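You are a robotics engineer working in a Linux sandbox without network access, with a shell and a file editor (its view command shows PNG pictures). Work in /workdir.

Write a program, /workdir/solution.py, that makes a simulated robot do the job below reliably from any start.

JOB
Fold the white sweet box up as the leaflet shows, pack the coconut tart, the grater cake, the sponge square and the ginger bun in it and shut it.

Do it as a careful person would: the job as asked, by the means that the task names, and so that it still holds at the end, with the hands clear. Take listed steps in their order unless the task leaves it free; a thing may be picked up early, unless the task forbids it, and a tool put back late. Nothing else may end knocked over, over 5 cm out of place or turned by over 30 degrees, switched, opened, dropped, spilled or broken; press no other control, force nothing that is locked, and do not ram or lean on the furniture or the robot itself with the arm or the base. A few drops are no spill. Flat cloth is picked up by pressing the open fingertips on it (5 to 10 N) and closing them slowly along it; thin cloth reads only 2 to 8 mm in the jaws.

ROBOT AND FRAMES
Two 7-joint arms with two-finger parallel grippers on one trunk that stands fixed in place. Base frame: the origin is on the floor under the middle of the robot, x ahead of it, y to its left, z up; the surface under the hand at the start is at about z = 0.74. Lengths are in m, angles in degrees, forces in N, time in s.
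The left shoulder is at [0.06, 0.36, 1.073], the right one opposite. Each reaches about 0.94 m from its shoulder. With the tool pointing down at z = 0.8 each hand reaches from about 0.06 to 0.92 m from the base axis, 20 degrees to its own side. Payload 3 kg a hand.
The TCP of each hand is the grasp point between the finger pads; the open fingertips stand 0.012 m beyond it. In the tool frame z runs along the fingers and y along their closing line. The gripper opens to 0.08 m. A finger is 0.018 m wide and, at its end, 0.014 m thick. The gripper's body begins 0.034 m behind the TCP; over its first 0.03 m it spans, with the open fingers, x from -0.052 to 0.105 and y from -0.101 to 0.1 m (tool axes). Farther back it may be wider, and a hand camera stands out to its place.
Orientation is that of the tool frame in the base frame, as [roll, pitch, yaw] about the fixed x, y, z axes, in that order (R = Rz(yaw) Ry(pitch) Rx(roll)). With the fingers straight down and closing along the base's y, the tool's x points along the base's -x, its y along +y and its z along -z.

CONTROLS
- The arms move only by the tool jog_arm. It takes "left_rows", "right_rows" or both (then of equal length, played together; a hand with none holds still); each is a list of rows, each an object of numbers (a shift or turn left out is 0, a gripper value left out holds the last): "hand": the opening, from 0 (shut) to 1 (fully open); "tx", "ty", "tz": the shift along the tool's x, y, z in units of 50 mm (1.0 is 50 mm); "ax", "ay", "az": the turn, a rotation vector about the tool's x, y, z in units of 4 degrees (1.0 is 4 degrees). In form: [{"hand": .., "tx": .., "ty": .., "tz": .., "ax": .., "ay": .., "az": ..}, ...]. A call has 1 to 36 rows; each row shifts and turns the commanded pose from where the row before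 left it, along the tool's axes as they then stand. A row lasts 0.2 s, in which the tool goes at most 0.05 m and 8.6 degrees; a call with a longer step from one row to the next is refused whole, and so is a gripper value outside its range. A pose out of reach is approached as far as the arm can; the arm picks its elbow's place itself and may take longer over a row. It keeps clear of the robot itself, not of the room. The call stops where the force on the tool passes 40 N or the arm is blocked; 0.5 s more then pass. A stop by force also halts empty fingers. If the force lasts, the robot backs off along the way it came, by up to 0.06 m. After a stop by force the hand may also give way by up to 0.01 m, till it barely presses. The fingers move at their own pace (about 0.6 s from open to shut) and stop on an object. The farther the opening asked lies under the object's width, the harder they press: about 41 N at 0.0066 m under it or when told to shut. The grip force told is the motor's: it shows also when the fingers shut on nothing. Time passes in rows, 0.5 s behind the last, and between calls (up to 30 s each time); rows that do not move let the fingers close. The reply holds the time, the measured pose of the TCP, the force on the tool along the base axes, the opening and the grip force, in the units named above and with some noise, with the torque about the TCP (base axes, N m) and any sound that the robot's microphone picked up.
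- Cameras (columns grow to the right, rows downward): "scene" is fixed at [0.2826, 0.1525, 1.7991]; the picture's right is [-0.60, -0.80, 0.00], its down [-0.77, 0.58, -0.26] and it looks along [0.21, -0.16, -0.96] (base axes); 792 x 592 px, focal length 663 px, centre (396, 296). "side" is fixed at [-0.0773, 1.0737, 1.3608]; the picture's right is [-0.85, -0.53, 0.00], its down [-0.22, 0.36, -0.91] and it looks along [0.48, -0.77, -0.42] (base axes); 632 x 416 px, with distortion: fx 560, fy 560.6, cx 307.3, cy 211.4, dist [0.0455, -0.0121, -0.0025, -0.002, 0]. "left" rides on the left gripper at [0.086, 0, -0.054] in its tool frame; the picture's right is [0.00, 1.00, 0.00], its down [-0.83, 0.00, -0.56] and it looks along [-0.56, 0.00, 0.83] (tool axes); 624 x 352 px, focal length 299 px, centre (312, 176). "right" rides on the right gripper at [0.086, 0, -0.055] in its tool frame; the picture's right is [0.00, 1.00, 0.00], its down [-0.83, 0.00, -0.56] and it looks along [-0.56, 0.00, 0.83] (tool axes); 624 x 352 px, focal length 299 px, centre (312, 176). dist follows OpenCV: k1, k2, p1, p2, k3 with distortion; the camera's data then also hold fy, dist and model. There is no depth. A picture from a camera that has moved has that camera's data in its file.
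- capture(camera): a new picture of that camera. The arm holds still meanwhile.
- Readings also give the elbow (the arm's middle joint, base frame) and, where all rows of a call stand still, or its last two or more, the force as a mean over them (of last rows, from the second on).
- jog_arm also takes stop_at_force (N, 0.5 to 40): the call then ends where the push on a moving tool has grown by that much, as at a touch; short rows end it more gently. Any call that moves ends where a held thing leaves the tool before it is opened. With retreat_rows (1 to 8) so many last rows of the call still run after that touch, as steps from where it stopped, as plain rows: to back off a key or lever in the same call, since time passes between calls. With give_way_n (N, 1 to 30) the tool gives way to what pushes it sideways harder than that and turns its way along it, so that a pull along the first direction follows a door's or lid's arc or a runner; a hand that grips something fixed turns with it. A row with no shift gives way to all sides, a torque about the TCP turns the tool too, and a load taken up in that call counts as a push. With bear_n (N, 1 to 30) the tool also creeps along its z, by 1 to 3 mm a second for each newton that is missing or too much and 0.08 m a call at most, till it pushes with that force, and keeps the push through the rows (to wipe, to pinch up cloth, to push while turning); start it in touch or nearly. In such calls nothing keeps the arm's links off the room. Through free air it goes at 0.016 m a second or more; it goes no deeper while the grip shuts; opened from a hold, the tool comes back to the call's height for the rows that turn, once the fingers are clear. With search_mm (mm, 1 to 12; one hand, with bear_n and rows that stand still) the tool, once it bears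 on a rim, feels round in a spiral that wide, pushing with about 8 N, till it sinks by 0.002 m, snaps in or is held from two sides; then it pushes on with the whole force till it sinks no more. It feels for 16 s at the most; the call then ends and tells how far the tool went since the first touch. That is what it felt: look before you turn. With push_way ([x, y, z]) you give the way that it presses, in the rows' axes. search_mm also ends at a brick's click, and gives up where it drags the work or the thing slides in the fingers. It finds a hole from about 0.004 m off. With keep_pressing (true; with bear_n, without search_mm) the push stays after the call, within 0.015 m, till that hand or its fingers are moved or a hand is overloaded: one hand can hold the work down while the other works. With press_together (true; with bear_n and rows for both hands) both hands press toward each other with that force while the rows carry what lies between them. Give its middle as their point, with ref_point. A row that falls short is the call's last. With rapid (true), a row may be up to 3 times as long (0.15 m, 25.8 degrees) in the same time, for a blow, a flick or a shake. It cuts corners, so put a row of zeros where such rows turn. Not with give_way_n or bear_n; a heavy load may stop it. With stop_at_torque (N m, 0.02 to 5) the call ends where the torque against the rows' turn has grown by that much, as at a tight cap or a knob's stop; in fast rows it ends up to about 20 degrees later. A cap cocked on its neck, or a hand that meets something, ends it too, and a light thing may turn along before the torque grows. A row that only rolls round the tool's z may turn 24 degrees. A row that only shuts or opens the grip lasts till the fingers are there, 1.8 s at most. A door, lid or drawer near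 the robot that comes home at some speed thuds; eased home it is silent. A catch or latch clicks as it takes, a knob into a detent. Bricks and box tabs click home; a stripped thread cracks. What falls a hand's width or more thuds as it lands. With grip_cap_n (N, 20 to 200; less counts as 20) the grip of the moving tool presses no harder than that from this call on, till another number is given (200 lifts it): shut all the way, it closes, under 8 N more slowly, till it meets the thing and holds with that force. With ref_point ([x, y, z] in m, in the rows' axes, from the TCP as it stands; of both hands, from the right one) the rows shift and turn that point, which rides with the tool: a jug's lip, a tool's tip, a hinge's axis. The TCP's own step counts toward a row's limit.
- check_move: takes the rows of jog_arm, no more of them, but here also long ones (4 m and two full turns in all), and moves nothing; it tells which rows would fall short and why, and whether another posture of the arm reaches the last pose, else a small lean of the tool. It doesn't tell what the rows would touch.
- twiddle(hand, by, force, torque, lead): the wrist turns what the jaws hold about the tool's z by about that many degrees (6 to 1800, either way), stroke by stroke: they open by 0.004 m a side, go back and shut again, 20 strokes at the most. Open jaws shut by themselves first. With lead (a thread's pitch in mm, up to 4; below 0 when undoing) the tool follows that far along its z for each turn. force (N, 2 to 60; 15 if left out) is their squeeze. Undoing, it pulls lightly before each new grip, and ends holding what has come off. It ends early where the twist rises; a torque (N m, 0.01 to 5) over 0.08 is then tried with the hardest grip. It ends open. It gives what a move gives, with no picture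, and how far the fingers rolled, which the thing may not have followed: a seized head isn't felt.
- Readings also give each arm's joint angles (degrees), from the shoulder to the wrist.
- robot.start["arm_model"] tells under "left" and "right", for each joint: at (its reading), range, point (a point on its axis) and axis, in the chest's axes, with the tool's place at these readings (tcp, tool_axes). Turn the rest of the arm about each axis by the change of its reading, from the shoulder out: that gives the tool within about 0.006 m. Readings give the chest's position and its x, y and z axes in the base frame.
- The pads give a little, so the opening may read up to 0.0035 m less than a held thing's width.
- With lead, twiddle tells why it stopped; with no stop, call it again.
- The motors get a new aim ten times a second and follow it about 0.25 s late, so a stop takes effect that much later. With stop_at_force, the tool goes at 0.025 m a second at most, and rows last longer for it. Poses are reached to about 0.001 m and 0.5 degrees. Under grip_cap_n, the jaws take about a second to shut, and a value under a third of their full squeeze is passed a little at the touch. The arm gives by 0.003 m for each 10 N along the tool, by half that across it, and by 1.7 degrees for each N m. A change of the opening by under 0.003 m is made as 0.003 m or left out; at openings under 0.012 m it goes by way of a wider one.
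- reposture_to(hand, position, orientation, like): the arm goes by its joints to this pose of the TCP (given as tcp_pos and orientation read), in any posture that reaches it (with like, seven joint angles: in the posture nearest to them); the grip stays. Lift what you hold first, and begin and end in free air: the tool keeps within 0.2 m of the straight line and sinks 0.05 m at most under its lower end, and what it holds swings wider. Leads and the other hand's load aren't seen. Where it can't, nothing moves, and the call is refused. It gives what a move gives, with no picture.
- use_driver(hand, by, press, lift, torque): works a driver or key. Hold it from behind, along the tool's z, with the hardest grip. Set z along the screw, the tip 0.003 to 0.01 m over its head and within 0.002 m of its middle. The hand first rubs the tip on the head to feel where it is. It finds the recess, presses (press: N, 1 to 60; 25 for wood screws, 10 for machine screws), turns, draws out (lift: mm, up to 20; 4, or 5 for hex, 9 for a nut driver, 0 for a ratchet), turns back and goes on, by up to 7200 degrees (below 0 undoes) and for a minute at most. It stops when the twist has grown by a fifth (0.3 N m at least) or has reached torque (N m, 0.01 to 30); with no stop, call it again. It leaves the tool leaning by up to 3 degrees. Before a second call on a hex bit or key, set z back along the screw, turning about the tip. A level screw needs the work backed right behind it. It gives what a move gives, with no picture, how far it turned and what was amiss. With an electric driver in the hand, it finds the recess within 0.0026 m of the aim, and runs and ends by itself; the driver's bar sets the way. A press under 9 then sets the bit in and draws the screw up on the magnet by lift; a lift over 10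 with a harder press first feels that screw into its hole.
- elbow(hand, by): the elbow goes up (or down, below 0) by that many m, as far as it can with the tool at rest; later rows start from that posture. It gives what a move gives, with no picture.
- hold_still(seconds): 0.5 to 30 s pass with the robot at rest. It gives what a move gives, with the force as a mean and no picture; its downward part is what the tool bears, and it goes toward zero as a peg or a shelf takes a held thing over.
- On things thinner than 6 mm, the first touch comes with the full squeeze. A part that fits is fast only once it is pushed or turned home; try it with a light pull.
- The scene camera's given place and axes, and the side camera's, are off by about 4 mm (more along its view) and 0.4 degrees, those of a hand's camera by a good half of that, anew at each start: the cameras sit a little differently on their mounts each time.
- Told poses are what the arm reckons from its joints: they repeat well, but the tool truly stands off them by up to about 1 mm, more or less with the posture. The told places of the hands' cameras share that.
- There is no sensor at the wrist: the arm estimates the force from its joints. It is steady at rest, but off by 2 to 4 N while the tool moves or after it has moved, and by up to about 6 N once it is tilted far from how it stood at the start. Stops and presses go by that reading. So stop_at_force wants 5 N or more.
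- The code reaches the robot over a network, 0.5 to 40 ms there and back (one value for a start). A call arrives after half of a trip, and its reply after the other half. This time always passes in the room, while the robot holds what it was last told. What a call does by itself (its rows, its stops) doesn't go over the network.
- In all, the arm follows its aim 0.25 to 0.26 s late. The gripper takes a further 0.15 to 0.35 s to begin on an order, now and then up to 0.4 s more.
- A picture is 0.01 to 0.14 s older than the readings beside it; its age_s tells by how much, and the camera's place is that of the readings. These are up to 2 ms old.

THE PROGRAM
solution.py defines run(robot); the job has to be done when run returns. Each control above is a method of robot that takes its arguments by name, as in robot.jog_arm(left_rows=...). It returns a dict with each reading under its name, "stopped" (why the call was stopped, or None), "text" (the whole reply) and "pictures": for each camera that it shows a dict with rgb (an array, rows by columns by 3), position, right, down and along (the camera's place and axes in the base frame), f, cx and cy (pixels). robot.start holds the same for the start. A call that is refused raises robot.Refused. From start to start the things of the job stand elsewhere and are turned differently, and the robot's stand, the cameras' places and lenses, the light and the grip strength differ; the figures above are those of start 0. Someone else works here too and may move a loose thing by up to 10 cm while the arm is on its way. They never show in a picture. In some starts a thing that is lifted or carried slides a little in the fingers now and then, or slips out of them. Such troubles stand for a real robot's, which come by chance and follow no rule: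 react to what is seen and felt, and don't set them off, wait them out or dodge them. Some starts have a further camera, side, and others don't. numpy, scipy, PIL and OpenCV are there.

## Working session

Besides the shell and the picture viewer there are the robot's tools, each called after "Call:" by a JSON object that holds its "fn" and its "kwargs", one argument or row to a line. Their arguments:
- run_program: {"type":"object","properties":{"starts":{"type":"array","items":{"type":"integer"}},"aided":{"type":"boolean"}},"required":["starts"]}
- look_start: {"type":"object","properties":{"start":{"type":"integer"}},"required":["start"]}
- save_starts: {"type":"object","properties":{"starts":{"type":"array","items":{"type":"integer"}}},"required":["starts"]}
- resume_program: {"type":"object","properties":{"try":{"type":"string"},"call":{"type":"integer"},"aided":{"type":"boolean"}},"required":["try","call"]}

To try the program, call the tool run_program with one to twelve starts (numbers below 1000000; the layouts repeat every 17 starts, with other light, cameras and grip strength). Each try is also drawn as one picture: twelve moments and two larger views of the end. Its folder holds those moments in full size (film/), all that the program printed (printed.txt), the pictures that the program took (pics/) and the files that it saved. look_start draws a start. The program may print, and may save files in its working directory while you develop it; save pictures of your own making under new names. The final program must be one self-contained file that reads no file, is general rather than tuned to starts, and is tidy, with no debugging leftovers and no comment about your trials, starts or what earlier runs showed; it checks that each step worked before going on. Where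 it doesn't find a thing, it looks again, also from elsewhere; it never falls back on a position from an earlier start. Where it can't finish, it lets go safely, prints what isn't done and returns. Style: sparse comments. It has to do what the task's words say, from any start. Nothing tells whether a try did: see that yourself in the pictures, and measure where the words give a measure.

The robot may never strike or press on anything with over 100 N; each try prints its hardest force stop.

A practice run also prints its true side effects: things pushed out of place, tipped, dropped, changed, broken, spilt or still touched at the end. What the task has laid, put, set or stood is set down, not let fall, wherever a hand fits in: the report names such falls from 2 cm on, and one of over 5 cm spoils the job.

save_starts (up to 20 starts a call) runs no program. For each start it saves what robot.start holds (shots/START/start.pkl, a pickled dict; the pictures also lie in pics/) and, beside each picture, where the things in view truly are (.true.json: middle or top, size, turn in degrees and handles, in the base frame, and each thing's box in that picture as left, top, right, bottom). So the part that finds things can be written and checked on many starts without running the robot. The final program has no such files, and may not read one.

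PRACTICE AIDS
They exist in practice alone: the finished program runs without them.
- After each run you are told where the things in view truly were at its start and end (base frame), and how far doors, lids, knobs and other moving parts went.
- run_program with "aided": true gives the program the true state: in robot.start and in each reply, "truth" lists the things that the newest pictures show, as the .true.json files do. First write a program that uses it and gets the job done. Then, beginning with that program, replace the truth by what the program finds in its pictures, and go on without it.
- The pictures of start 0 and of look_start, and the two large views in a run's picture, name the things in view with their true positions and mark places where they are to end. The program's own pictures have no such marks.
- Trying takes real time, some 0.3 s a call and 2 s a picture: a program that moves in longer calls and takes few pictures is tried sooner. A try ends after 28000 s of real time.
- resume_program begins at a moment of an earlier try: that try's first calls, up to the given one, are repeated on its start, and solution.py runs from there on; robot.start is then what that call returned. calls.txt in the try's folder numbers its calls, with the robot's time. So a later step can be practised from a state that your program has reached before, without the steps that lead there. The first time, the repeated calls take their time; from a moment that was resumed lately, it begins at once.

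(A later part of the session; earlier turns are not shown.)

```bash
cd /workdir; ./mk.sh t_all; echo TRIES=4 >> solution.py; python -c "import solution"; cat src/t_all.py src/e_run.py; cat src/dbg.py
```

```text
class Halt(Exception): pass
def halt(*a,**k): raise Halt
TRIES=1
RESUME=None
def run(robot):
    b=Bot(robot); b.note(robot.start)
    if RESUME:
        import base64
        n,blob=RESUME; st,aim,*_=pickle.loads(base64.b64decode(blob)); b.n=n
        for k,v in st.items(): setattr(b,k,v)
        if b.holder:
            h=b.holder; p,R=b.aim[h]; b.aim[h]=aim[h]
        prep(b)
    if TRIES==1: b.withdraw=lambda: None
    with suppress(Halt): b.work()
    log('END t=%.0f pics %d'%(b.last['t'],b.pics))
def prep(b): pass


def run(robot):
    Job(robot).work()

import pickle,time,copy
np.set_printoptions(suppress=True, precision=1, linewidth=200)
LOG=open('log.txt','w')
def log(*a): print(*a,file=LOG,flush=True)
SHORT={'right side':'RS','left side':'LS','right back ear':'RB','left back ear':'LB','right front ear':'RF','left front ear':'LF','front wall':'FW','wall top':'WT','inner wall':'IW','back wall':'BW','lid':'LID','lid flap':'FL','right lid wing':'RW','left lid wing':'LW'}
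MINE={'far side':'RS','near side':'LS','far back ear':'RB','near back ear':'LB','far front ear':'RF','near front ear':'LF','front':'FW','top':'WT','inner':'IW','back':'BW','lid':'LID','flap':'FL','far wing':'RW','near wing':'LW'}
KEEP=('casts','spot','angles','doubt','fix','trust','things','top','sweets','table','done','packed','holder','clicks','grasp','worked')
CHEAT=False; PEEK=()
class Debug:
    truth={}; seen=set(); n=0; pics=0
    def note(s,rep):
        if rep.get('truth'):
            s.seen=set()
            for t in rep['truth']: s.truth[t['name']]=t; s.seen.add(t['name'])
    def call(s,name,**kw):
        try: rep=super().call(name,**kw)
        except Trouble as t: s.n+=1; log(s.n,'REFUSED',t); raise
        s.n+=1; s.note(rep)
        extra=[l for l in rep['text'].split('\n') if l.strip() and not l.startswith(('t:','left_','right_','chest','stopped','left joints','right joints','picture','stops so far'))]
        if name=='capture': extra=[]; s.rep=rep; s.pics+=1
        if extra or rep['stopped']: log(s.n,name,'TEXT',extra,'STOP',rep['stopped'])
        if name=='reposture_to':
            d=np.abs(s.joints(kw['hand'])-kw['like']).max()
            if d>8: log(s.n,'repost',kw['hand'],s.joints(kw['hand']),V(*kw['like']))
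        return rep
    def state(s): return copy.deepcopy({k:getattr(s,k) for k in KEEP if hasattr(s,k)})
    def view(s,camera):
        v=super().view(camera); v.n=s.n
        pic=dict(s.rep['pictures'][camera]); pic['rgb']=cv2.imencode('.png',pic['rgb'])[1]
        pickle.dump(({k:x for k,x in s.last.items() if k not in ('pictures','text','truth')},camera,pic),open(f'v{s.n}.pkl','wb'))
        return v
    def true_angles(s): return {m:s.truth[k]['now'] for m,c in MINE.items() for k in ['white sweet box '+{v:k for k,v in SHORT.items()}[c]] if k in s.seen}
    def true_frame(s):
        B=s.truth['white sweet box']; x,y=np.array(B['centre'][:2])*1000; yaw=B['yaw']; ys=[]
        for a,b_,off in (('left side','right side',0),('front wall','back wall',-90)):
            a,b_='white sweet box '+a,'white sweet box '+b_
            if a in s.seen and b_ in s.seen:
                d=np.array(s.truth[b_]['pivot'])-s.truth[a]['pivot']; ys.append(np.degrees(np.arctan2(d[1],d[0]))+off)
        return V(x,y,np.mean([yaw]+[q for q in ys if abs(q-yaw)<1]))
    def fit(s,views,*a,**k):
        s.used=views; s.share=super().fit(views,*a,**k); return s.share
    def errs(s,loose=()):
        T=s.true_angles()
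        e='' if 'white sweet box' not in s.seen else s.spot-s.true_frame()
        return f"sh{s.share:.2f} {s.spot.round()} err{e} "+' '.join(f"{MINE[c]}={a:.0f}"+(f"({T[c]:.0f})" if c in T else '')+(f"~{s.spread[c]:.1f}" if c in loose else '') for c,a in s.angles.items() if c in loose or abs(a-T.get(c,a))>4)
    def look(s,*hands,loose=(),views=None):
        st=s.state(); t=time.process_time(); views=views or s.views(*hands)
        pickle.dump((st,[v.n for v in views],loose,s.true_angles(),s.true_frame() if 'white sweet box' in s.seen else None),open(f'look{s.n}.pkl','wb'))
        try: d=super().look(*hands,loose=loose,views=views)
        except Trouble:
            log(s.n,'LOOK FAILED',s.errs(loose)); d=0
            if not CHEAT: raise
        log(s.n,'look',''.join(v.camera[0] for v in views),'d%.0f'%d,s.errs(loose),'%.1fs'%(time.process_time()-t))
        if CHEAT:
            for k,a in s.true_angles().items():
                if abs(a-s.angles[k])>9: log('  CHEAT',k); s.angles[k]=a
            if 'white sweet box' in s.seen and np.abs((s.spot-s.true_frame())*(1,1,2)).max()>4: log('  CHEAT spot'); s.spot=s.true_frame(); d=0
        return d
    def st(s,tag,*hs):
        if tag in PEEK: s.cap('scene')
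        B=s.truth.get('white sweet box')
        bx='' if B is None else f"box{s.axes.T@(np.array(B['centre'])*1000-s.origin)} {B['yaw']-s.spot[2]:.0f} t{B['tilt']}"
        log(s.n,tag,*[f"{h[0]}{s.local(s.true(h,s.measured(h)))[0].round()} e{s.lag(h)} w{s.width(h):.1f}/{s.last[h+'_grip_force']:.0f}" for h in hs],' '.join(f"{SHORT[k[16:]]}{'' if k in s.seen else '?'}={t['now']:.{int(abs(t['now'])<4)}f}" for k,t in s.truth.items() if 'now' in t and abs(t['now'])>.3),bx)
    def hold_down(s,*a,**k):
        if not s.holder: super().hold_down(*a,**k)
    def cap(s,c): return s.call('capture',camera=c)['pictures'][c]
    def start(s,plan,busy=False):
        log(s.n,'plan',plan.hand[0],plan.key,'room %.0f'%plan.room)
        return super().start(plan,busy)
    def sweet_error(s,name):
        p,y=s.sweets[name]; T=s.truth.get(name)
        return (name,s.local((p,np.eye(3)))[0])+((p[:2]-1000*V(*T['centre'][:2]),round((y-T['yaw']+45)%90-45),T['centre'][2],T.get('tilt')) if name in s.seen else ())
    def once(s,step,*args):
        pickle.dump((s.state(),s.aim,{k:x for k,x in s.last.items() if k not in ('pictures','text','truth')}),open(f'state{s.n}.pkl','wb')); super().once(step,*args)
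    def make_room(s,*a):
        if s.holder: return
        t=time.process_time(); super().make_room(*a); log(s.n,'make_room',a[1],'%.1fs'%(time.process_time()-t))
class Bot(Debug,Job): pass
```

Call:
{"fn": "run_program", "kwargs": {
  "starts": [108,60,103,106,105,63,71,75],
  "aided": true
}}

```text
start 108: the program ran to its end; ended at 1012 s after 695 calls; force stops 0; side effects: none; picture: runs/160_start108/film.png
truly, at the start (base frame, m): white sweet box middle [0.603, 0.341, 0.741], turned 6.0 degrees; coconut tart middle [0.766, 0.051, 0.762], turned 108.0 degrees; white sweet box inside top [0.603, 0.343, 0.743], turned 6.0 degrees; grater cake middle [0.688, 0.026, 0.762], turned 112.0 degrees; sponge square middle [0.61, 0.0, 0.762], turned 103.0 degrees; ginger bun middle [0.532, -0.026, 0.762], turned 108.0 degrees; white sweet box left back ear middle [0.487, 0.441, 0.741], turned to 0.0 degrees (shut 90.0, open 0.0); white sweet box left side middle [0.498, 0.33, 0.741], turned to 0.0 degrees (shut 90.0, open 0.0); white sweet box back wall middle [0.592, 0.452, 0.741], turned to -0.0 degrees (shut 90.0, open 0.0); white sweet box left lid wing middle [0.485, 0.551, 0.741], turned to 0.0 degrees (shut 90.0, open 0.0); white sweet box lid middle [0.581, 0.557, 0.741], turned to 0.0 degrees (shut 90.0, open 0.0); white sweet box left front ear middle [0.509, 0.219, 0.741], turned to -0.0 degrees (shut 90.0, open 0.0); white sweet box right back ear middle [0.697, 0.462, 0.741], turned to 0.0 degrees (shut 90.0, open 0.0); white sweet box right side middle [0.709, 0.352, 0.741], turned to 0.0 degrees (shut 90.0, open 0.0); white sweet box front wall middle [0.615, 0.231, 0.741], turned to -0.0 degrees (shut 90.0, open 0.0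); white sweet box wall top middle [0.618, 0.203, 0.741], turned to -0.0 degrees (shut 90.0, open 0.0)
truly, at the end (base frame, m): white sweet box middle [0.561, 0.15, 0.741], turned 20.0 degrees; coconut tart middle [0.581, 0.197, 0.753], turned 173.0 degrees; white sweet box inside top [0.56, 0.152, 0.743], turned 20.0 degrees; grater cake middle [0.516, 0.173, 0.753], turned -115.0 degrees; sponge square middle [0.607, 0.131, 0.753], turned -115.0 degrees; ginger bun middle [0.539, 0.106, 0.753], turned 173.0 degrees
truly, parts that move: white sweet box left back ear turns from 90 (shut) to 0 (open) degrees: 0 at the start, -37.6 to 154.5 on the way, 90 at the end; white sweet box left side turns from 90 (shut) to 0 (open) degrees: 0 at the start, -0.1 to 150.8 on the way, 89.3 at the end; white sweet box back wall turns from 90 (shut) to 0 (open) degrees: -0 at the start, -1 to 90.2 on the way, 90.2 at the end; white sweet box left lid wing turns from 90 (shut) to 0 (open) degrees: 0 at the start, 0 to 120.6 on the way, 87.8 at the end; white sweet box lid turns from 90 (shut) to 0 (open) degrees: 0 at the start, -5.9 to 90.6 on the way, 90.6 at the end; white sweet box left front ear turns from 90 (shut) to 0 (open) degrees: -0 at the start, -37.1 to 114.5 on the way, 89.6 at the end; white sweet box right back ear turns from 90 (shut) to 0 (open) degrees: 0 at the start, -29.7 to 154.4 on the way, 89.5 at the end; white sweet box right side turns from 90 (shut) to 0 (open) degrees: 0 at the start, 0 to 148.8 on the way, 89.3 at the end
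Done.

start 60: the program ran to its end; ended at 1237 s after 942 calls; force stops 0; side effects: none; picture: runs/160_start60/film.png
truly, at the start (base frame, m): white sweet box middle [0.636, 0.156, 0.741], turned 10.0 degrees; coconut tart middle [0.817, -0.267, 0.762], turned 109.0 degrees; white sweet box inside top [0.636, 0.158, 0.743], turned 10.0 degrees; grater cake middle [0.74, -0.294, 0.762], turned 113.0 degrees; sponge square middle [0.662, -0.321, 0.762], turned 104.0 degrees; ginger bun middle [0.585, -0.348, 0.762], turned 109.0 degrees; white sweet box left side middle [0.532, 0.138, 0.741], turned to 0.0 degrees (shut 90.0, open 0.0); white sweet box front wall middle [0.656, 0.047, 0.741], turned to -0.0 degrees (shut 90.0, open 0.0); white sweet box left front ear middle [0.551, 0.027, 0.741], turned to -0.0 degrees (shut 90.0, open 0.0); white sweet box wall top middle [0.66, 0.019, 0.741], turned to -0.0 degrees (shut 90.0, open 0.0); white sweet box back wall middle [0.617, 0.266, 0.741], turned to -0.0 degrees (shut 90.0, open 0.0); white sweet box right side middle [0.741, 0.175, 0.741], turned to 0.0 degrees (shut 90.0, open 0.0); white sweet box left back ear middle [0.512, 0.247, 0.741], turned to 0.0 degrees (shut 90.0, open 0.0); white sweet box inner wall middle [0.665, -0.008, 0.741], turned to 0.0 degrees (shut 90.0, open 0.0); white sweet box right front ear middle [0.76, 0.064, 0.741], turned to -0.0 degrees (shut 90.0, open 0.0); white sweet box right back ear middle [0.721, 0.284, 0.741], turned to 0.0 degrees (shut 90.0, open 0.0)
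truly, at the end (base frame, m): white sweet box middle [0.612, 0.077, 0.741], turned 8.0 degrees; coconut tart middle [0.642, 0.118, 0.753], turned 162.0 degrees; white sweet box inside top [0.611, 0.078, 0.743], turned 8.0 degrees; grater cake middle [0.573, 0.109, 0.753], turned -127.0 degrees; sponge square middle [0.652, 0.048, 0.753], turned -127.0 degrees; ginger bun middle [0.583, 0.038, 0.753], turned 162.0 degrees
truly, parts that move: white sweet box left side turns from 90 (shut) to 0 (open) degrees: 0 at the start, -0.1 to 149.8 on the way, 89.7 at the end; white sweet box front wall turns from 90 (shut) to 0 (open) degrees: -0 at the start, -0.2 to 90.4 on the way, 89.5 at the end; white sweet box left front ear turns from 90 (shut) to 0 (open) degrees: -0 at the start, -33.2 to 113.7 on the way, 89.6 at the end; white sweet box wall top turns from 90 (shut) to 0 (open) degrees: -0 at the start, -0.1 to 102 on the way, 81.6 at the end; white sweet box back wall turns from 90 (shut) to 0 (open) degrees: -0 at the start, -1 to 90.5 on the way, 90.5 at the end; white sweet box right side turns from 90 (shut) to 0 (open) degrees: 0 at the start, 0 to 148.5 on the way, 89 at the end; white sweet box left back ear turns from 90 (shut) to 0 (open) degrees: 0 at the start, -33.7 to 155 on the way, 90 at the end; white sweet box inner wall turns from 90 (shut) to 0 (open) degrees: 0 at the start, -0.2 to 110 on the way, 97.4 at the end
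While rolling the front wall over: the tabs do not click
While rolling the front wall over: the tabs do not click
Done.

start 103: the program ran to its end; ended at 1193 s after 877 calls; force stops 0; side effects: none; picture: runs/160_start103/film.png
truly, at the start (base frame, m): white sweet box middle [0.382, 0.224, 0.741], turned -16.0 degrees; coconut tart middle [0.568, -0.017, 0.762], turned -162.0 degrees; white sweet box inside top [0.383, 0.226, 0.743], turned -16.0 degrees; grater cake middle [0.593, -0.095, 0.762], turned -158.0 degrees; sponge square middle [0.619, -0.173, 0.762], turned -167.0 degrees; ginger bun middle [0.644, -0.251, 0.762], turned -162.0 degrees; white sweet box right side middle [0.485, 0.195, 0.741], turned to 0.0 degrees (shut 90.0, open 0.0); white sweet box right back ear middle [0.514, 0.302, 0.741], turned to 0.0 degrees (shut 90.0, open 0.0); white sweet box right front ear middle [0.454, 0.087, 0.741], turned to -0.0 degrees (shut 90.0, open 0.0); white sweet box back wall middle [0.412, 0.331, 0.741], turned to -0.0 degrees (shut 90.0, open 0.0); white sweet box front wall middle [0.352, 0.117, 0.741], turned to -0.0 degrees (shut 90.0, open 0.0); white sweet box wall top middle [0.345, 0.09, 0.741], turned to -0.0 degrees (shut 90.0, open 0.0); cooling board middle [0.606, -0.134, 0.746], turned -162.0 degrees; white sweet box inner wall middle [0.337, 0.064, 0.741], turned to 0.0 degrees (shut 90.0, open 0.0); white sweet box right lid wing middle [0.534, 0.41, 0.741], turned to 0.0 degrees (shut 90.0, open 0.0); white sweet box left side middle [0.28, 0.253, 0.741], turned to 0.0 degrees (shut 90.0, open 0.0)
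truly, at the end (base frame, m): white sweet box middle [0.472, 0.159, 0.742], turned 3.0 degrees; coconut tart middle [0.568, -0.017, 0.762], turned -162.0 degrees; white sweet box inside top [0.472, 0.16, 0.743], turned 3.0 degrees; grater cake middle [0.593, -0.095, 0.762], turned -158.0 degrees; sponge square middle [0.619, -0.173, 0.762], turned -167.0 degrees; ginger bun middle [0.644, -0.251, 0.762], turned -162.0 degrees; white sweet box lid flap middle [0.454, 0.477, 0.742], turned to 0.0 degrees (shut 90.0, open 0.0); white sweet box right lid wing middle [0.556, 0.384, 0.742], turned to 0.4 degrees (shut 90.0, open 0.0); white sweet box lid middle [0.46, 0.375, 0.741], turned to 0.1 degrees (shut 90.0, open 0.0)
truly, parts that move: white sweet box right side turns from 90 (shut) to 0 (open) degrees: 0 at the start, 0 to 149.2 on the way, 81.3 at the end; white sweet box right back ear turns from 90 (shut) to 0 (open) degrees: 0 at the start, -31.2 to 154.7 on the way, 87.4 at the end; white sweet box right front ear turns from 90 (shut) to 0 (open) degrees: -0 at the start, -30.7 to 107.5 on the way, 59.6 at the end; white sweet box back wall turns from 90 (shut) to 0 (open) degrees: -0 at the start, -1.1 to 7.3 on the way, -0.2 at the end; white sweet box front wall turns from 90 (shut) to 0 (open) degrees: -0 at the start, -0.1 to 16.1 on the way, 7 at the end; white sweet box wall top turns from 90 (shut) to 0 (open) degrees: -0 at the start, -0.1 to 100.9 on the way, 49.8 at the end; white sweet box inner wall turns from 90 (shut) to 0 (open) degrees: 0 at the start, -0.6 to 15 on the way, 0.3 at the end; white sweet box right lid wing turns from 90 (shut) to 0 (open) degrees: 0 at the start, 0 to 0.6 on the way, 0.4 at the end
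While rolling the front wall over: the tabs do not click
While rolling the front wall over: the tabs do not click
While rolling the front wall over: the tabs do not click
While rolling the front wall over: the tabs do not click
Not done: rolling the front wall over; folding the back wall, the flap and the wings; bending the lid; packing the coconut tart; packing the grater cake; packing the sponge square; packing the ginger bun; tucking the wings in; shutting the lid

start 106: the program ran to its end; ended at 1079 s after 846 calls; force stops 0; side effects: none; picture: runs/160_start106/film.png
truly, at the start (base frame, m): white sweet box middle [0.65, 0.253, 0.741], turned 14.0 degrees; coconut tart middle [0.616, -0.118, 0.762], turned 177.0 degrees; white sweet box inside top [0.65, 0.254, 0.743], turned 14.0 degrees; grater cake middle [0.612, -0.2, 0.762], turned -179.0 degrees; sponge square middle [0.607, -0.282, 0.762], turned 172.0 degrees; ginger bun middle [0.602, -0.364, 0.762], turned 177.0 degrees; white sweet box left front ear middle [0.574, 0.118, 0.741], turned to -0.0 degrees (shut 90.0, open 0.0); white sweet box left side middle [0.547, 0.228, 0.741], turned to 0.0 degrees (shut 90.0, open 0.0); white sweet box front wall middle [0.677, 0.145, 0.741], turned to -0.0 degrees (shut 90.0, open 0.0); white sweet box wall top middle [0.683, 0.117, 0.741], turned to -0.0 degrees (shut 90.0, open 0.0); white sweet box inner wall middle [0.69, 0.091, 0.741], turned to 0.0 degrees (shut 90.0, open 0.0); white sweet box left back ear middle [0.521, 0.335, 0.741], turned to 0.0 degrees (shut 90.0, open 0.0); cooling board middle [0.609, -0.241, 0.746], turned 177.0 degrees; white sweet box back wall middle [0.624, 0.361, 0.741], turned to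 -0.0 degrees (shut 90.0, open 0.0); white sweet box right front ear middle [0.78, 0.168, 0.741], turned to -0.0 degrees (shut 90.0, open 0.0); white sweet box right side middle [0.754, 0.278, 0.741], turned to 0.0 degrees (shut 90.0, open 0.0)
truly, at the end (base frame, m): white sweet box middle [0.56, 0.2, 0.741], turned 4.0 degrees; coconut tart middle [0.616, -0.118, 0.762], turned 177.0 degrees; white sweet box inside top [0.56, 0.202, 0.743], turned 4.0 degrees; grater cake middle [0.612, -0.2, 0.762], turned -179.0 degrees; sponge square middle [0.607, -0.282, 0.762], turned 172.0 degrees; ginger bun middle [0.602, -0.364, 0.762], turned 177.0 degrees; white sweet box lid flap middle [0.538, 0.518, 0.741], turned to 0.0 degrees (shut 90.0, open 0.0); white sweet box lid middle [0.545, 0.417, 0.741], turned to 0.0 degrees (shut 90.0, open 0.0); white sweet box left lid wing middle [0.449, 0.413, 0.742], turned to 0.9 degrees (shut 90.0, open 0.0); white sweet box right lid wing middle [0.641, 0.427, 0.742], turned to 0.9 degrees (shut 90.0, open 0.0)
truly, parts that move: white sweet box left front ear turns from 90 (shut) to 0 (open) degrees: -0 at the start, -32.6 to 107.8 on the way, 59.6 at the end; white sweet box left side turns from 90 (shut) to 0 (open) degrees: 0 at the start, 0 to 149.6 on the way, 84 at the end; white sweet box front wall turns from 90 (shut) to 0 (open) degrees: -0 at the start, -0.1 to 14.7 on the way, -0 at the end; white sweet box wall top turns from 90 (shut) to 0 (open) degrees: -0 at the start, -0.1 to 100.8 on the way, 55.4 at the end; white sweet box inner wall turns from 90 (shut) to 0 (open) degrees: 0 at the start, 0 to 14.5 on the way, 1 at the end; white sweet box left back ear turns from 90 (shut) to 0 (open) degrees: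 0 at the start, -33.1 to 154.7 on the way, 87.8 at the end; white sweet box back wall turns from 90 (shut) to 0 (open) degrees: -0 at the start, -1.1 to 8 on the way, -0 at the end; white sweet box right front ear turns from 90 (shut) to 0 (open) degrees: -0 at the start, -27.8 to 108 on the way, 59.9 at the end
While folding the near side: the near side rests at 48 degrees
While rolling the front wall over: the tabs do not click
While rolling the front wall over: the tabs do not click
While rolling the front wall over: the tabs do not click
While rolling the front wall over: the tabs do not click
Not done: rolling the front wall over; folding the back wall, the flap and the wings; bending the lid; packing the coconut tart; packing the grater cake; packing the sponge square; packing the ginger bun; tucking the wings in; shutting the lid

start 105: the program ran to its end; ended at 990 s after 791 calls; force stops 0; side effects: none; picture: runs/160_start105/film.png
truly, at the start (base frame, m): white sweet box middle [0.501, 0.208, 0.741], turned -7.0 degrees; coconut tart middle [0.635, -0.133, 0.762], turned 162.0 degrees; white sweet box inside top [0.501, 0.21, 0.743], turned -7.0 degrees; grater cake middle [0.609, -0.211, 0.762], turned 166.0 degrees; sponge square middle [0.583, -0.288, 0.762], turned 157.0 degrees; ginger bun middle [0.557, -0.366, 0.762], turned 162.0 degrees; cooling board middle [0.596, -0.25, 0.746], turned 162.0 degrees; white sweet box right side middle [0.606, 0.194, 0.741], turned to 0.0 degrees (shut 90.0, open 0.0); white sweet box right back ear middle [0.62, 0.304, 0.741], turned to 0.0 degrees (shut 90.0, open 0.0); white sweet box back wall middle [0.515, 0.318, 0.741], turned to -0.0 degrees (shut 90.0, open 0.0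); white sweet box right front ear middle [0.592, 0.083, 0.741], turned to -0.0 degrees (shut 90.0, open 0.0); white sweet box right lid wing middle [0.624, 0.414, 0.741], turned to 0.0 degrees (shut 90.0, open 0.0); leaflet middle [0.872, 0.053, 0.873], turned -83.0 degrees; white sweet box front wall middle [0.487, 0.097, 0.741], turned to -0.0 degrees (shut 90.0, open 0.0); white sweet box lid middle [0.528, 0.423, 0.741], turned to 0.0 degrees (shut 90.0, open 0.0); white sweet box wall top middle [0.483, 0.07, 0.741], turned to -0.0 degrees (shut 90.0, open 0.0)
truly, at the end (base frame, m): white sweet box middle [0.488, 0.138, 0.742], turned -6.0 degrees; coconut tart middle [0.635, -0.133, 0.762], turned 162.0 degrees; white sweet box inside top [0.488, 0.14, 0.743], turned -6.0 degrees; grater cake middle [0.609, -0.211, 0.762], turned 166.0 degrees; sponge square middle [0.583, -0.288, 0.762], turned 157.0 degrees; ginger bun middle [0.557, -0.366, 0.762], turned 162.0 degrees; white sweet box lid flap middle [0.523, 0.455, 0.741], turned to 0.0 degrees (shut 90.0, open 0.0)
truly, parts that move: white sweet box right side turns from 90 (shut) to 0 (open) degrees: 0 at the start, 0 to 148.9 on the way, 82.7 at the end; white sweet box right back ear turns from 90 (shut) to 0 (open) degrees: 0 at the start, -30 to 154.3 on the way, 87.3 at the end; white sweet box back wall turns from 90 (shut) to 0 (open) degrees: -0 at the start, -1.2 to 7.6 on the way, -0.1 at the end; white sweet box right front ear turns from 90 (shut) to 0 (open) degrees: -0 at the start, -29.5 to 107.8 on the way, 59.4 at the end; white sweet box right lid wing turns from 90 (shut) to 0 (open) degrees: 0 at the start, 0 to 1.4 on the way, 1 at the end; white sweet box front wall turns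 from 90 (shut) to 0 (open) degrees: -0 at the start, -0.1 to 16.9 on the way, 2.5 at the end; white sweet box lid turns from 90 (shut) to 0 (open) degrees: 0 at the start, -0.1 to 0.4 on the way, 0.1 at the end; white sweet box wall top turns from 90 (shut) to 0 (open) degrees: -0 at the start, -0.1 to 101.2 on the way, 53.7 at the end
While rolling the front wall over: the tabs do not click
While rolling the front wall over: the tabs do not click
While rolling the front wall over: the tabs do not click
While rolling the front wall over: the tabs do not click
Not done: rolling the front wall over; folding the back wall, the flap and the wings; bending the lid; packing the coconut tart; packing the grater cake; packing the sponge square; packing the ginger bun; tucking the wings in; shutting the lid

start 63: the program ran to its end; ended at 957 s after 686 calls; force stops 0; side effects: none; picture: runs/160_start63/film.png
truly, at the start (base frame, m): white sweet box middle [0.57, 0.195, 0.741], turned 19.0 degrees; coconut tart middle [0.632, -0.202, 0.762], turned 55.0 degrees; white sweet box inside top [0.569, 0.197, 0.743], turned 19.0 degrees; grater cake middle [0.565, -0.155, 0.762], turned 59.0 degrees; sponge square middle [0.498, -0.108, 0.762], turned 50.0 degrees; ginger bun middle [0.43, -0.061, 0.762], turned 55.0 degrees; white sweet box left side middle [0.47, 0.16, 0.741], turned to 0.0 degrees (shut 90.0, open 0.0); white sweet box front wall middle [0.607, 0.09, 0.741], turned to -0.0 degrees (shut 90.0, open 0.0); white sweet box back wall middle [0.533, 0.3, 0.741], turned to -0.0 degrees (shut 90.0, open 0.0); white sweet box right side middle [0.67, 0.23, 0.741], turned to 0.0 degrees (shut 90.0, open 0.0); white sweet box wall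 top middle [0.616, 0.064, 0.741], turned to -0.0 degrees (shut 90.0, open 0.0); white sweet box left front ear middle [0.507, 0.054, 0.741], turned to -0.0 degrees (shut 90.0, open 0.0); white sweet box left back ear middle [0.433, 0.265, 0.741], turned to 0.0 degrees (shut 90.0, open 0.0); white sweet box right front ear middle [0.707, 0.124, 0.741], turned to -0.0 degrees (shut 90.0, open 0.0); white sweet box inner wall middle [0.625, 0.038, 0.741], turned to 0.0 degrees (shut 90.0, open 0.0); white sweet box right back ear middle [0.633, 0.335, 0.741], turned to 0.0 degrees (shut 90.0, open 0.0)
truly, at the end (base frame, m): white sweet box middle [0.563, 0.116, 0.741], turned 21.0 degrees; coconut tart middle [0.582, 0.164, 0.753], turned 121.0 degrees; white sweet box inside top [0.563, 0.117, 0.743], turned 21.0 degrees; grater cake middle [0.516, 0.139, 0.753], turned 156.0 degrees; sponge square middle [0.607, 0.097, 0.753], turned 65.0 degrees; ginger bun middle [0.543, 0.073, 0.753], turned 121.0 degrees
truly, parts that move: white sweet box left side turns from 90 (shut) to 0 (open) degrees: 0 at the start, -0.1 to 150.3 on the way, 89.3 at the end; white sweet box front wall turns from 90 (shut) to 0 (open) degrees: -0 at the start, -0.2 to 91.5 on the way, 89.5 at the end; white sweet box back wall turns from 90 (shut) to 0 (open) degrees: -0 at the start, -0.8 to 90.5 on the way, 90.5 at the end; white sweet box right side turns from 90 (shut) to 0 (open) degrees: 0 at the start, 0 to 149.5 on the way, 88.8 at the end; white sweet box wall top turns from 90 (shut) to 0 (open) degrees: -0 at the start, -0.1 to 97.7 on the way, 81 at the end; white sweet box left front ear turns from 90 (shut) to 0 (open) degrees: -0 at the start, -35.3 to 118.7 on the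 way, 89.6 at the end; white sweet box left back ear turns from 90 (shut) to 0 (open) degrees: 0 at the start, -35.7 to 155.3 on the way, 90 at the end; white sweet box right front ear turns from 90 (shut) to 0 (open) degrees: -0 at the start, -31.7 to 118.7 on the way, 89.6 at the end
Done.

start 71: the program ran to its end; ended at 918 s after 662 calls; force stops 0; side effects: none; picture: runs/160_start71/film.png
truly, at the start (base frame, m): white sweet box middle [0.501, 0.208, 0.741], turned -7.0 degrees; coconut tart middle [0.635, -0.133, 0.762], turned 162.0 degrees; white sweet box inside top [0.501, 0.21, 0.743], turned -7.0 degrees; grater cake middle [0.609, -0.211, 0.762], turned 166.0 degrees; sponge square middle [0.583, -0.288, 0.762], turned 157.0 degrees; ginger bun middle [0.557, -0.366, 0.762], turned 162.0 degrees; white sweet box right side middle [0.606, 0.194, 0.741], turned to 0.0 degrees (shut 90.0, open 0.0); white sweet box front wall middle [0.487, 0.097, 0.741], turned to -0.0 degrees (shut 90.0, open 0.0); white sweet box right front ear middle [0.592, 0.083, 0.741], turned to -0.0 degrees (shut 90.0, open 0.0); white sweet box right back ear middle [0.62, 0.304, 0.741], turned to 0.0 degrees (shut 90.0, open 0.0); white sweet box back wall middle [0.515, 0.318, 0.741], turned to -0.0 degrees (shut 90.0, open 0.0); white sweet box wall top middle [0.483, 0.07, 0.741], turned to -0.0 degrees (shut 90.0, open 0.0); white sweet box left side middle [0.395, 0.221, 0.741], turned to 0.0 degrees (shut 90.0, open 0.0); white sweet box inner wall middle [0.48, 0.043, 0.741], turned to 0.0 degrees (shut 90.0, open 0.0); cooling board middle [0.596, -0.25, 0.746], turned 162.0 degrees; white sweet box left front ear middle [0.381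, 0.11, 0.741], turned to -0.0 degrees (shut 90.0, open 0.0)
truly, at the end (base frame, m): white sweet box middle [0.561, 0.114, 0.741], turned 20.0 degrees; coconut tart middle [0.582, 0.159, 0.753], turned -134.0 degrees; white sweet box inside top [0.561, 0.115, 0.743], turned 20.0 degrees; grater cake middle [0.517, 0.136, 0.753], turned -25.0 degrees; sponge square middle [0.607, 0.092, 0.753], turned -115.0 degrees; ginger bun middle [0.54, 0.069, 0.753], turned -133.0 degrees
truly, parts that move: white sweet box right side turns from 90 (shut) to 0 (open) degrees: 0 at the start, 0 to 147.6 on the way, 89.3 at the end; white sweet box front wall turns from 90 (shut) to 0 (open) degrees: -0 at the start, -0.2 to 90.4 on the way, 89.5 at the end; white sweet box right front ear turns from 90 (shut) to 0 (open) degrees: -0 at the start, -26.5 to 113 on the way, 89.6 at the end; white sweet box right back ear turns from 90 (shut) to 0 (open) degrees: 0 at the start, -26.9 to 154.3 on the way, 89.5 at the end; white sweet box back wall turns from 90 (shut) to 0 (open) degrees: -0 at the start, -1.1 to 90.5 on the way, 90.5 at the end; white sweet box wall top turns from 90 (shut) to 0 (open) degrees: -0 at the start, -0.1 to 98 on the way, 81.5 at the end; white sweet box left side turns from 90 (shut) to 0 (open) degrees: 0 at the start, -0.1 to 150 on the way, 89.3 at the end; white sweet box inner wall turns from 90 (shut) to 0 (open) degrees: 0 at the start, 0 to 110.7 on the way, 97.6 at the end
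Done.

start 75: the program ran to its end; ended at 629 s after 454 calls; force stops 3, the hardest at 40 N; side effects: none; picture: runs/160_start75/film.png
truly, at the start (base frame, m): white sweet box middle [0.593, 0.156, 0.741], turned 24.0 degrees; coconut tart middle [0.559, -0.189, 0.762], turned -154.0 degrees; white sweet box inside top [0.592, 0.157, 0.743], turned 24.0 degrees; grater cake middle [0.594, -0.263, 0.762], turned -150.0 degrees; sponge square middle [0.63, -0.337, 0.762], turned -159.0 degrees; ginger bun middle [0.665, -0.411, 0.762], turned -154.0 degrees; leaflet middle [0.87, 0.169, 0.873], turned -83.0 degrees; white sweet box right side middle [0.69, 0.198, 0.741], turned to 0.0 degrees (shut 90.0, open 0.0); white sweet box right front ear middle [0.735, 0.095, 0.741], turned to -0.0 degrees (shut 90.0, open 0.0); white sweet box front wall middle [0.637, 0.054, 0.741], turned to -0.0 degrees (shut 90.0, open 0.0); white sweet box right back ear middle [0.646, 0.3, 0.741], turned to 0.0 degrees (shut 90.0, open 0.0); white sweet box wall top middle [0.648, 0.028, 0.741], turned to -0.0 degrees (shut 90.0, open 0.0); white sweet box back wall middle [0.548, 0.258, 0.741], turned to -0.0 degrees (shut 90.0, open 0.0); white sweet box inner wall middle [0.659, 0.003, 0.741], turned to 0.0 degrees (shut 90.0, open 0.0); cooling board middle [0.612, -0.3, 0.746], turned -154.0 degrees; white sweet box left side middle [0.496, 0.113, 0.741], turned to 0.0 degrees (shut 90.0, open 0.0)
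truly, at the end (base frame, m): white sweet box middle [0.569, 0.22, 0.742], turned 6.0 degrees; coconut tart middle [0.559, -0.189, 0.762], turned -154.0 degrees; white sweet box inside top [0.569, 0.222, 0.743], turned 6.0 degrees; grater cake middle [0.594, -0.263, 0.762], turned -150.0 degrees; sponge square middle [0.63, -0.337, 0.762], turned -159.0 degrees; ginger bun middle [0.665, -0.411, 0.762], turned -154.0 degrees; white sweet box lid flap middle [0.537, 0.537, 0.741], turned to -0.0 degrees (shut 90.0, open 0.0); white sweet box lid middle [0.547, 0.436, 0.741], turned to 0.0 degrees (shut 90.0, open 0.0); white sweet box left lid wing middle [0.451, 0.43, 0.742], turned to 1.1 degrees (shut 90.0, open 0.0); white sweet box right lid wing middle [0.642, 0.449, 0.742], turned to 0.7 degrees (shut 90.0, open 0.0)
truly, parts that move: white sweet box right side turns from 90 (shut) to 0 (open) degrees: 0 at the start, 0 to 148.5 on the way, 84.2 at the end; white sweet box right front ear turns from 90 (shut) to 0 (open) degrees: -0 at the start, -28.1 to 107.5 on the way, 66.7 at the end; white sweet box front wall turns from 90 (shut) to 0 (open) degrees: -0 at the start, -0.2 to 40.1 on the way, 18.9 at the end; white sweet box right back ear turns from 90 (shut) to 0 (open) degrees: 0 at the start, -28.5 to 155.3 on the way, 88.3 at the end; white sweet box wall top turns from 90 (shut) to 0 (open) degrees: -0 at the start, -0.1 to 115.3 on the way, 68 at the end; white sweet box back wall turns from 90 (shut) to 0 (open) degrees: -0 at the start, -1.3 to 5.8 on the way, -0 at the end; white sweet box inner wall turns from 90 (shut) to 0 (open) degrees: 0 at the start, 0 to 19.4 on the way, 7.3 at the end; white sweet box left side turns from 90 (shut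) to 0 (open) degrees: 0 at the start, -0.1 to 149.7 on the way, 84.3 at the end
While rolling the front wall over: stopped in row 3 (right hand): the force on the tool passed its limit at 40 N (the readings are from after the stop); the commanded pose is now the measured one
While rolling the front wall over: the strip catches on the ears
While rolling the front wall over: stopped in row 1 (right hand): the force on the tool passed its limit at 40 N (the readings are from after the stop); the commanded pose is now the measured one
While rolling the front wall over: stopped in row 3 (right hand): the force on the tool passed its limit at 40 N (the readings are from after the stop); the commanded pose is now the measured one
Not done: rolling the front wall over; folding the back wall, the flap and the wings; bending the lid; packing the coconut tart; packing the grater cake; packing the sponge square; packing the ginger bun; tucking the wings in; shutting the lid
```

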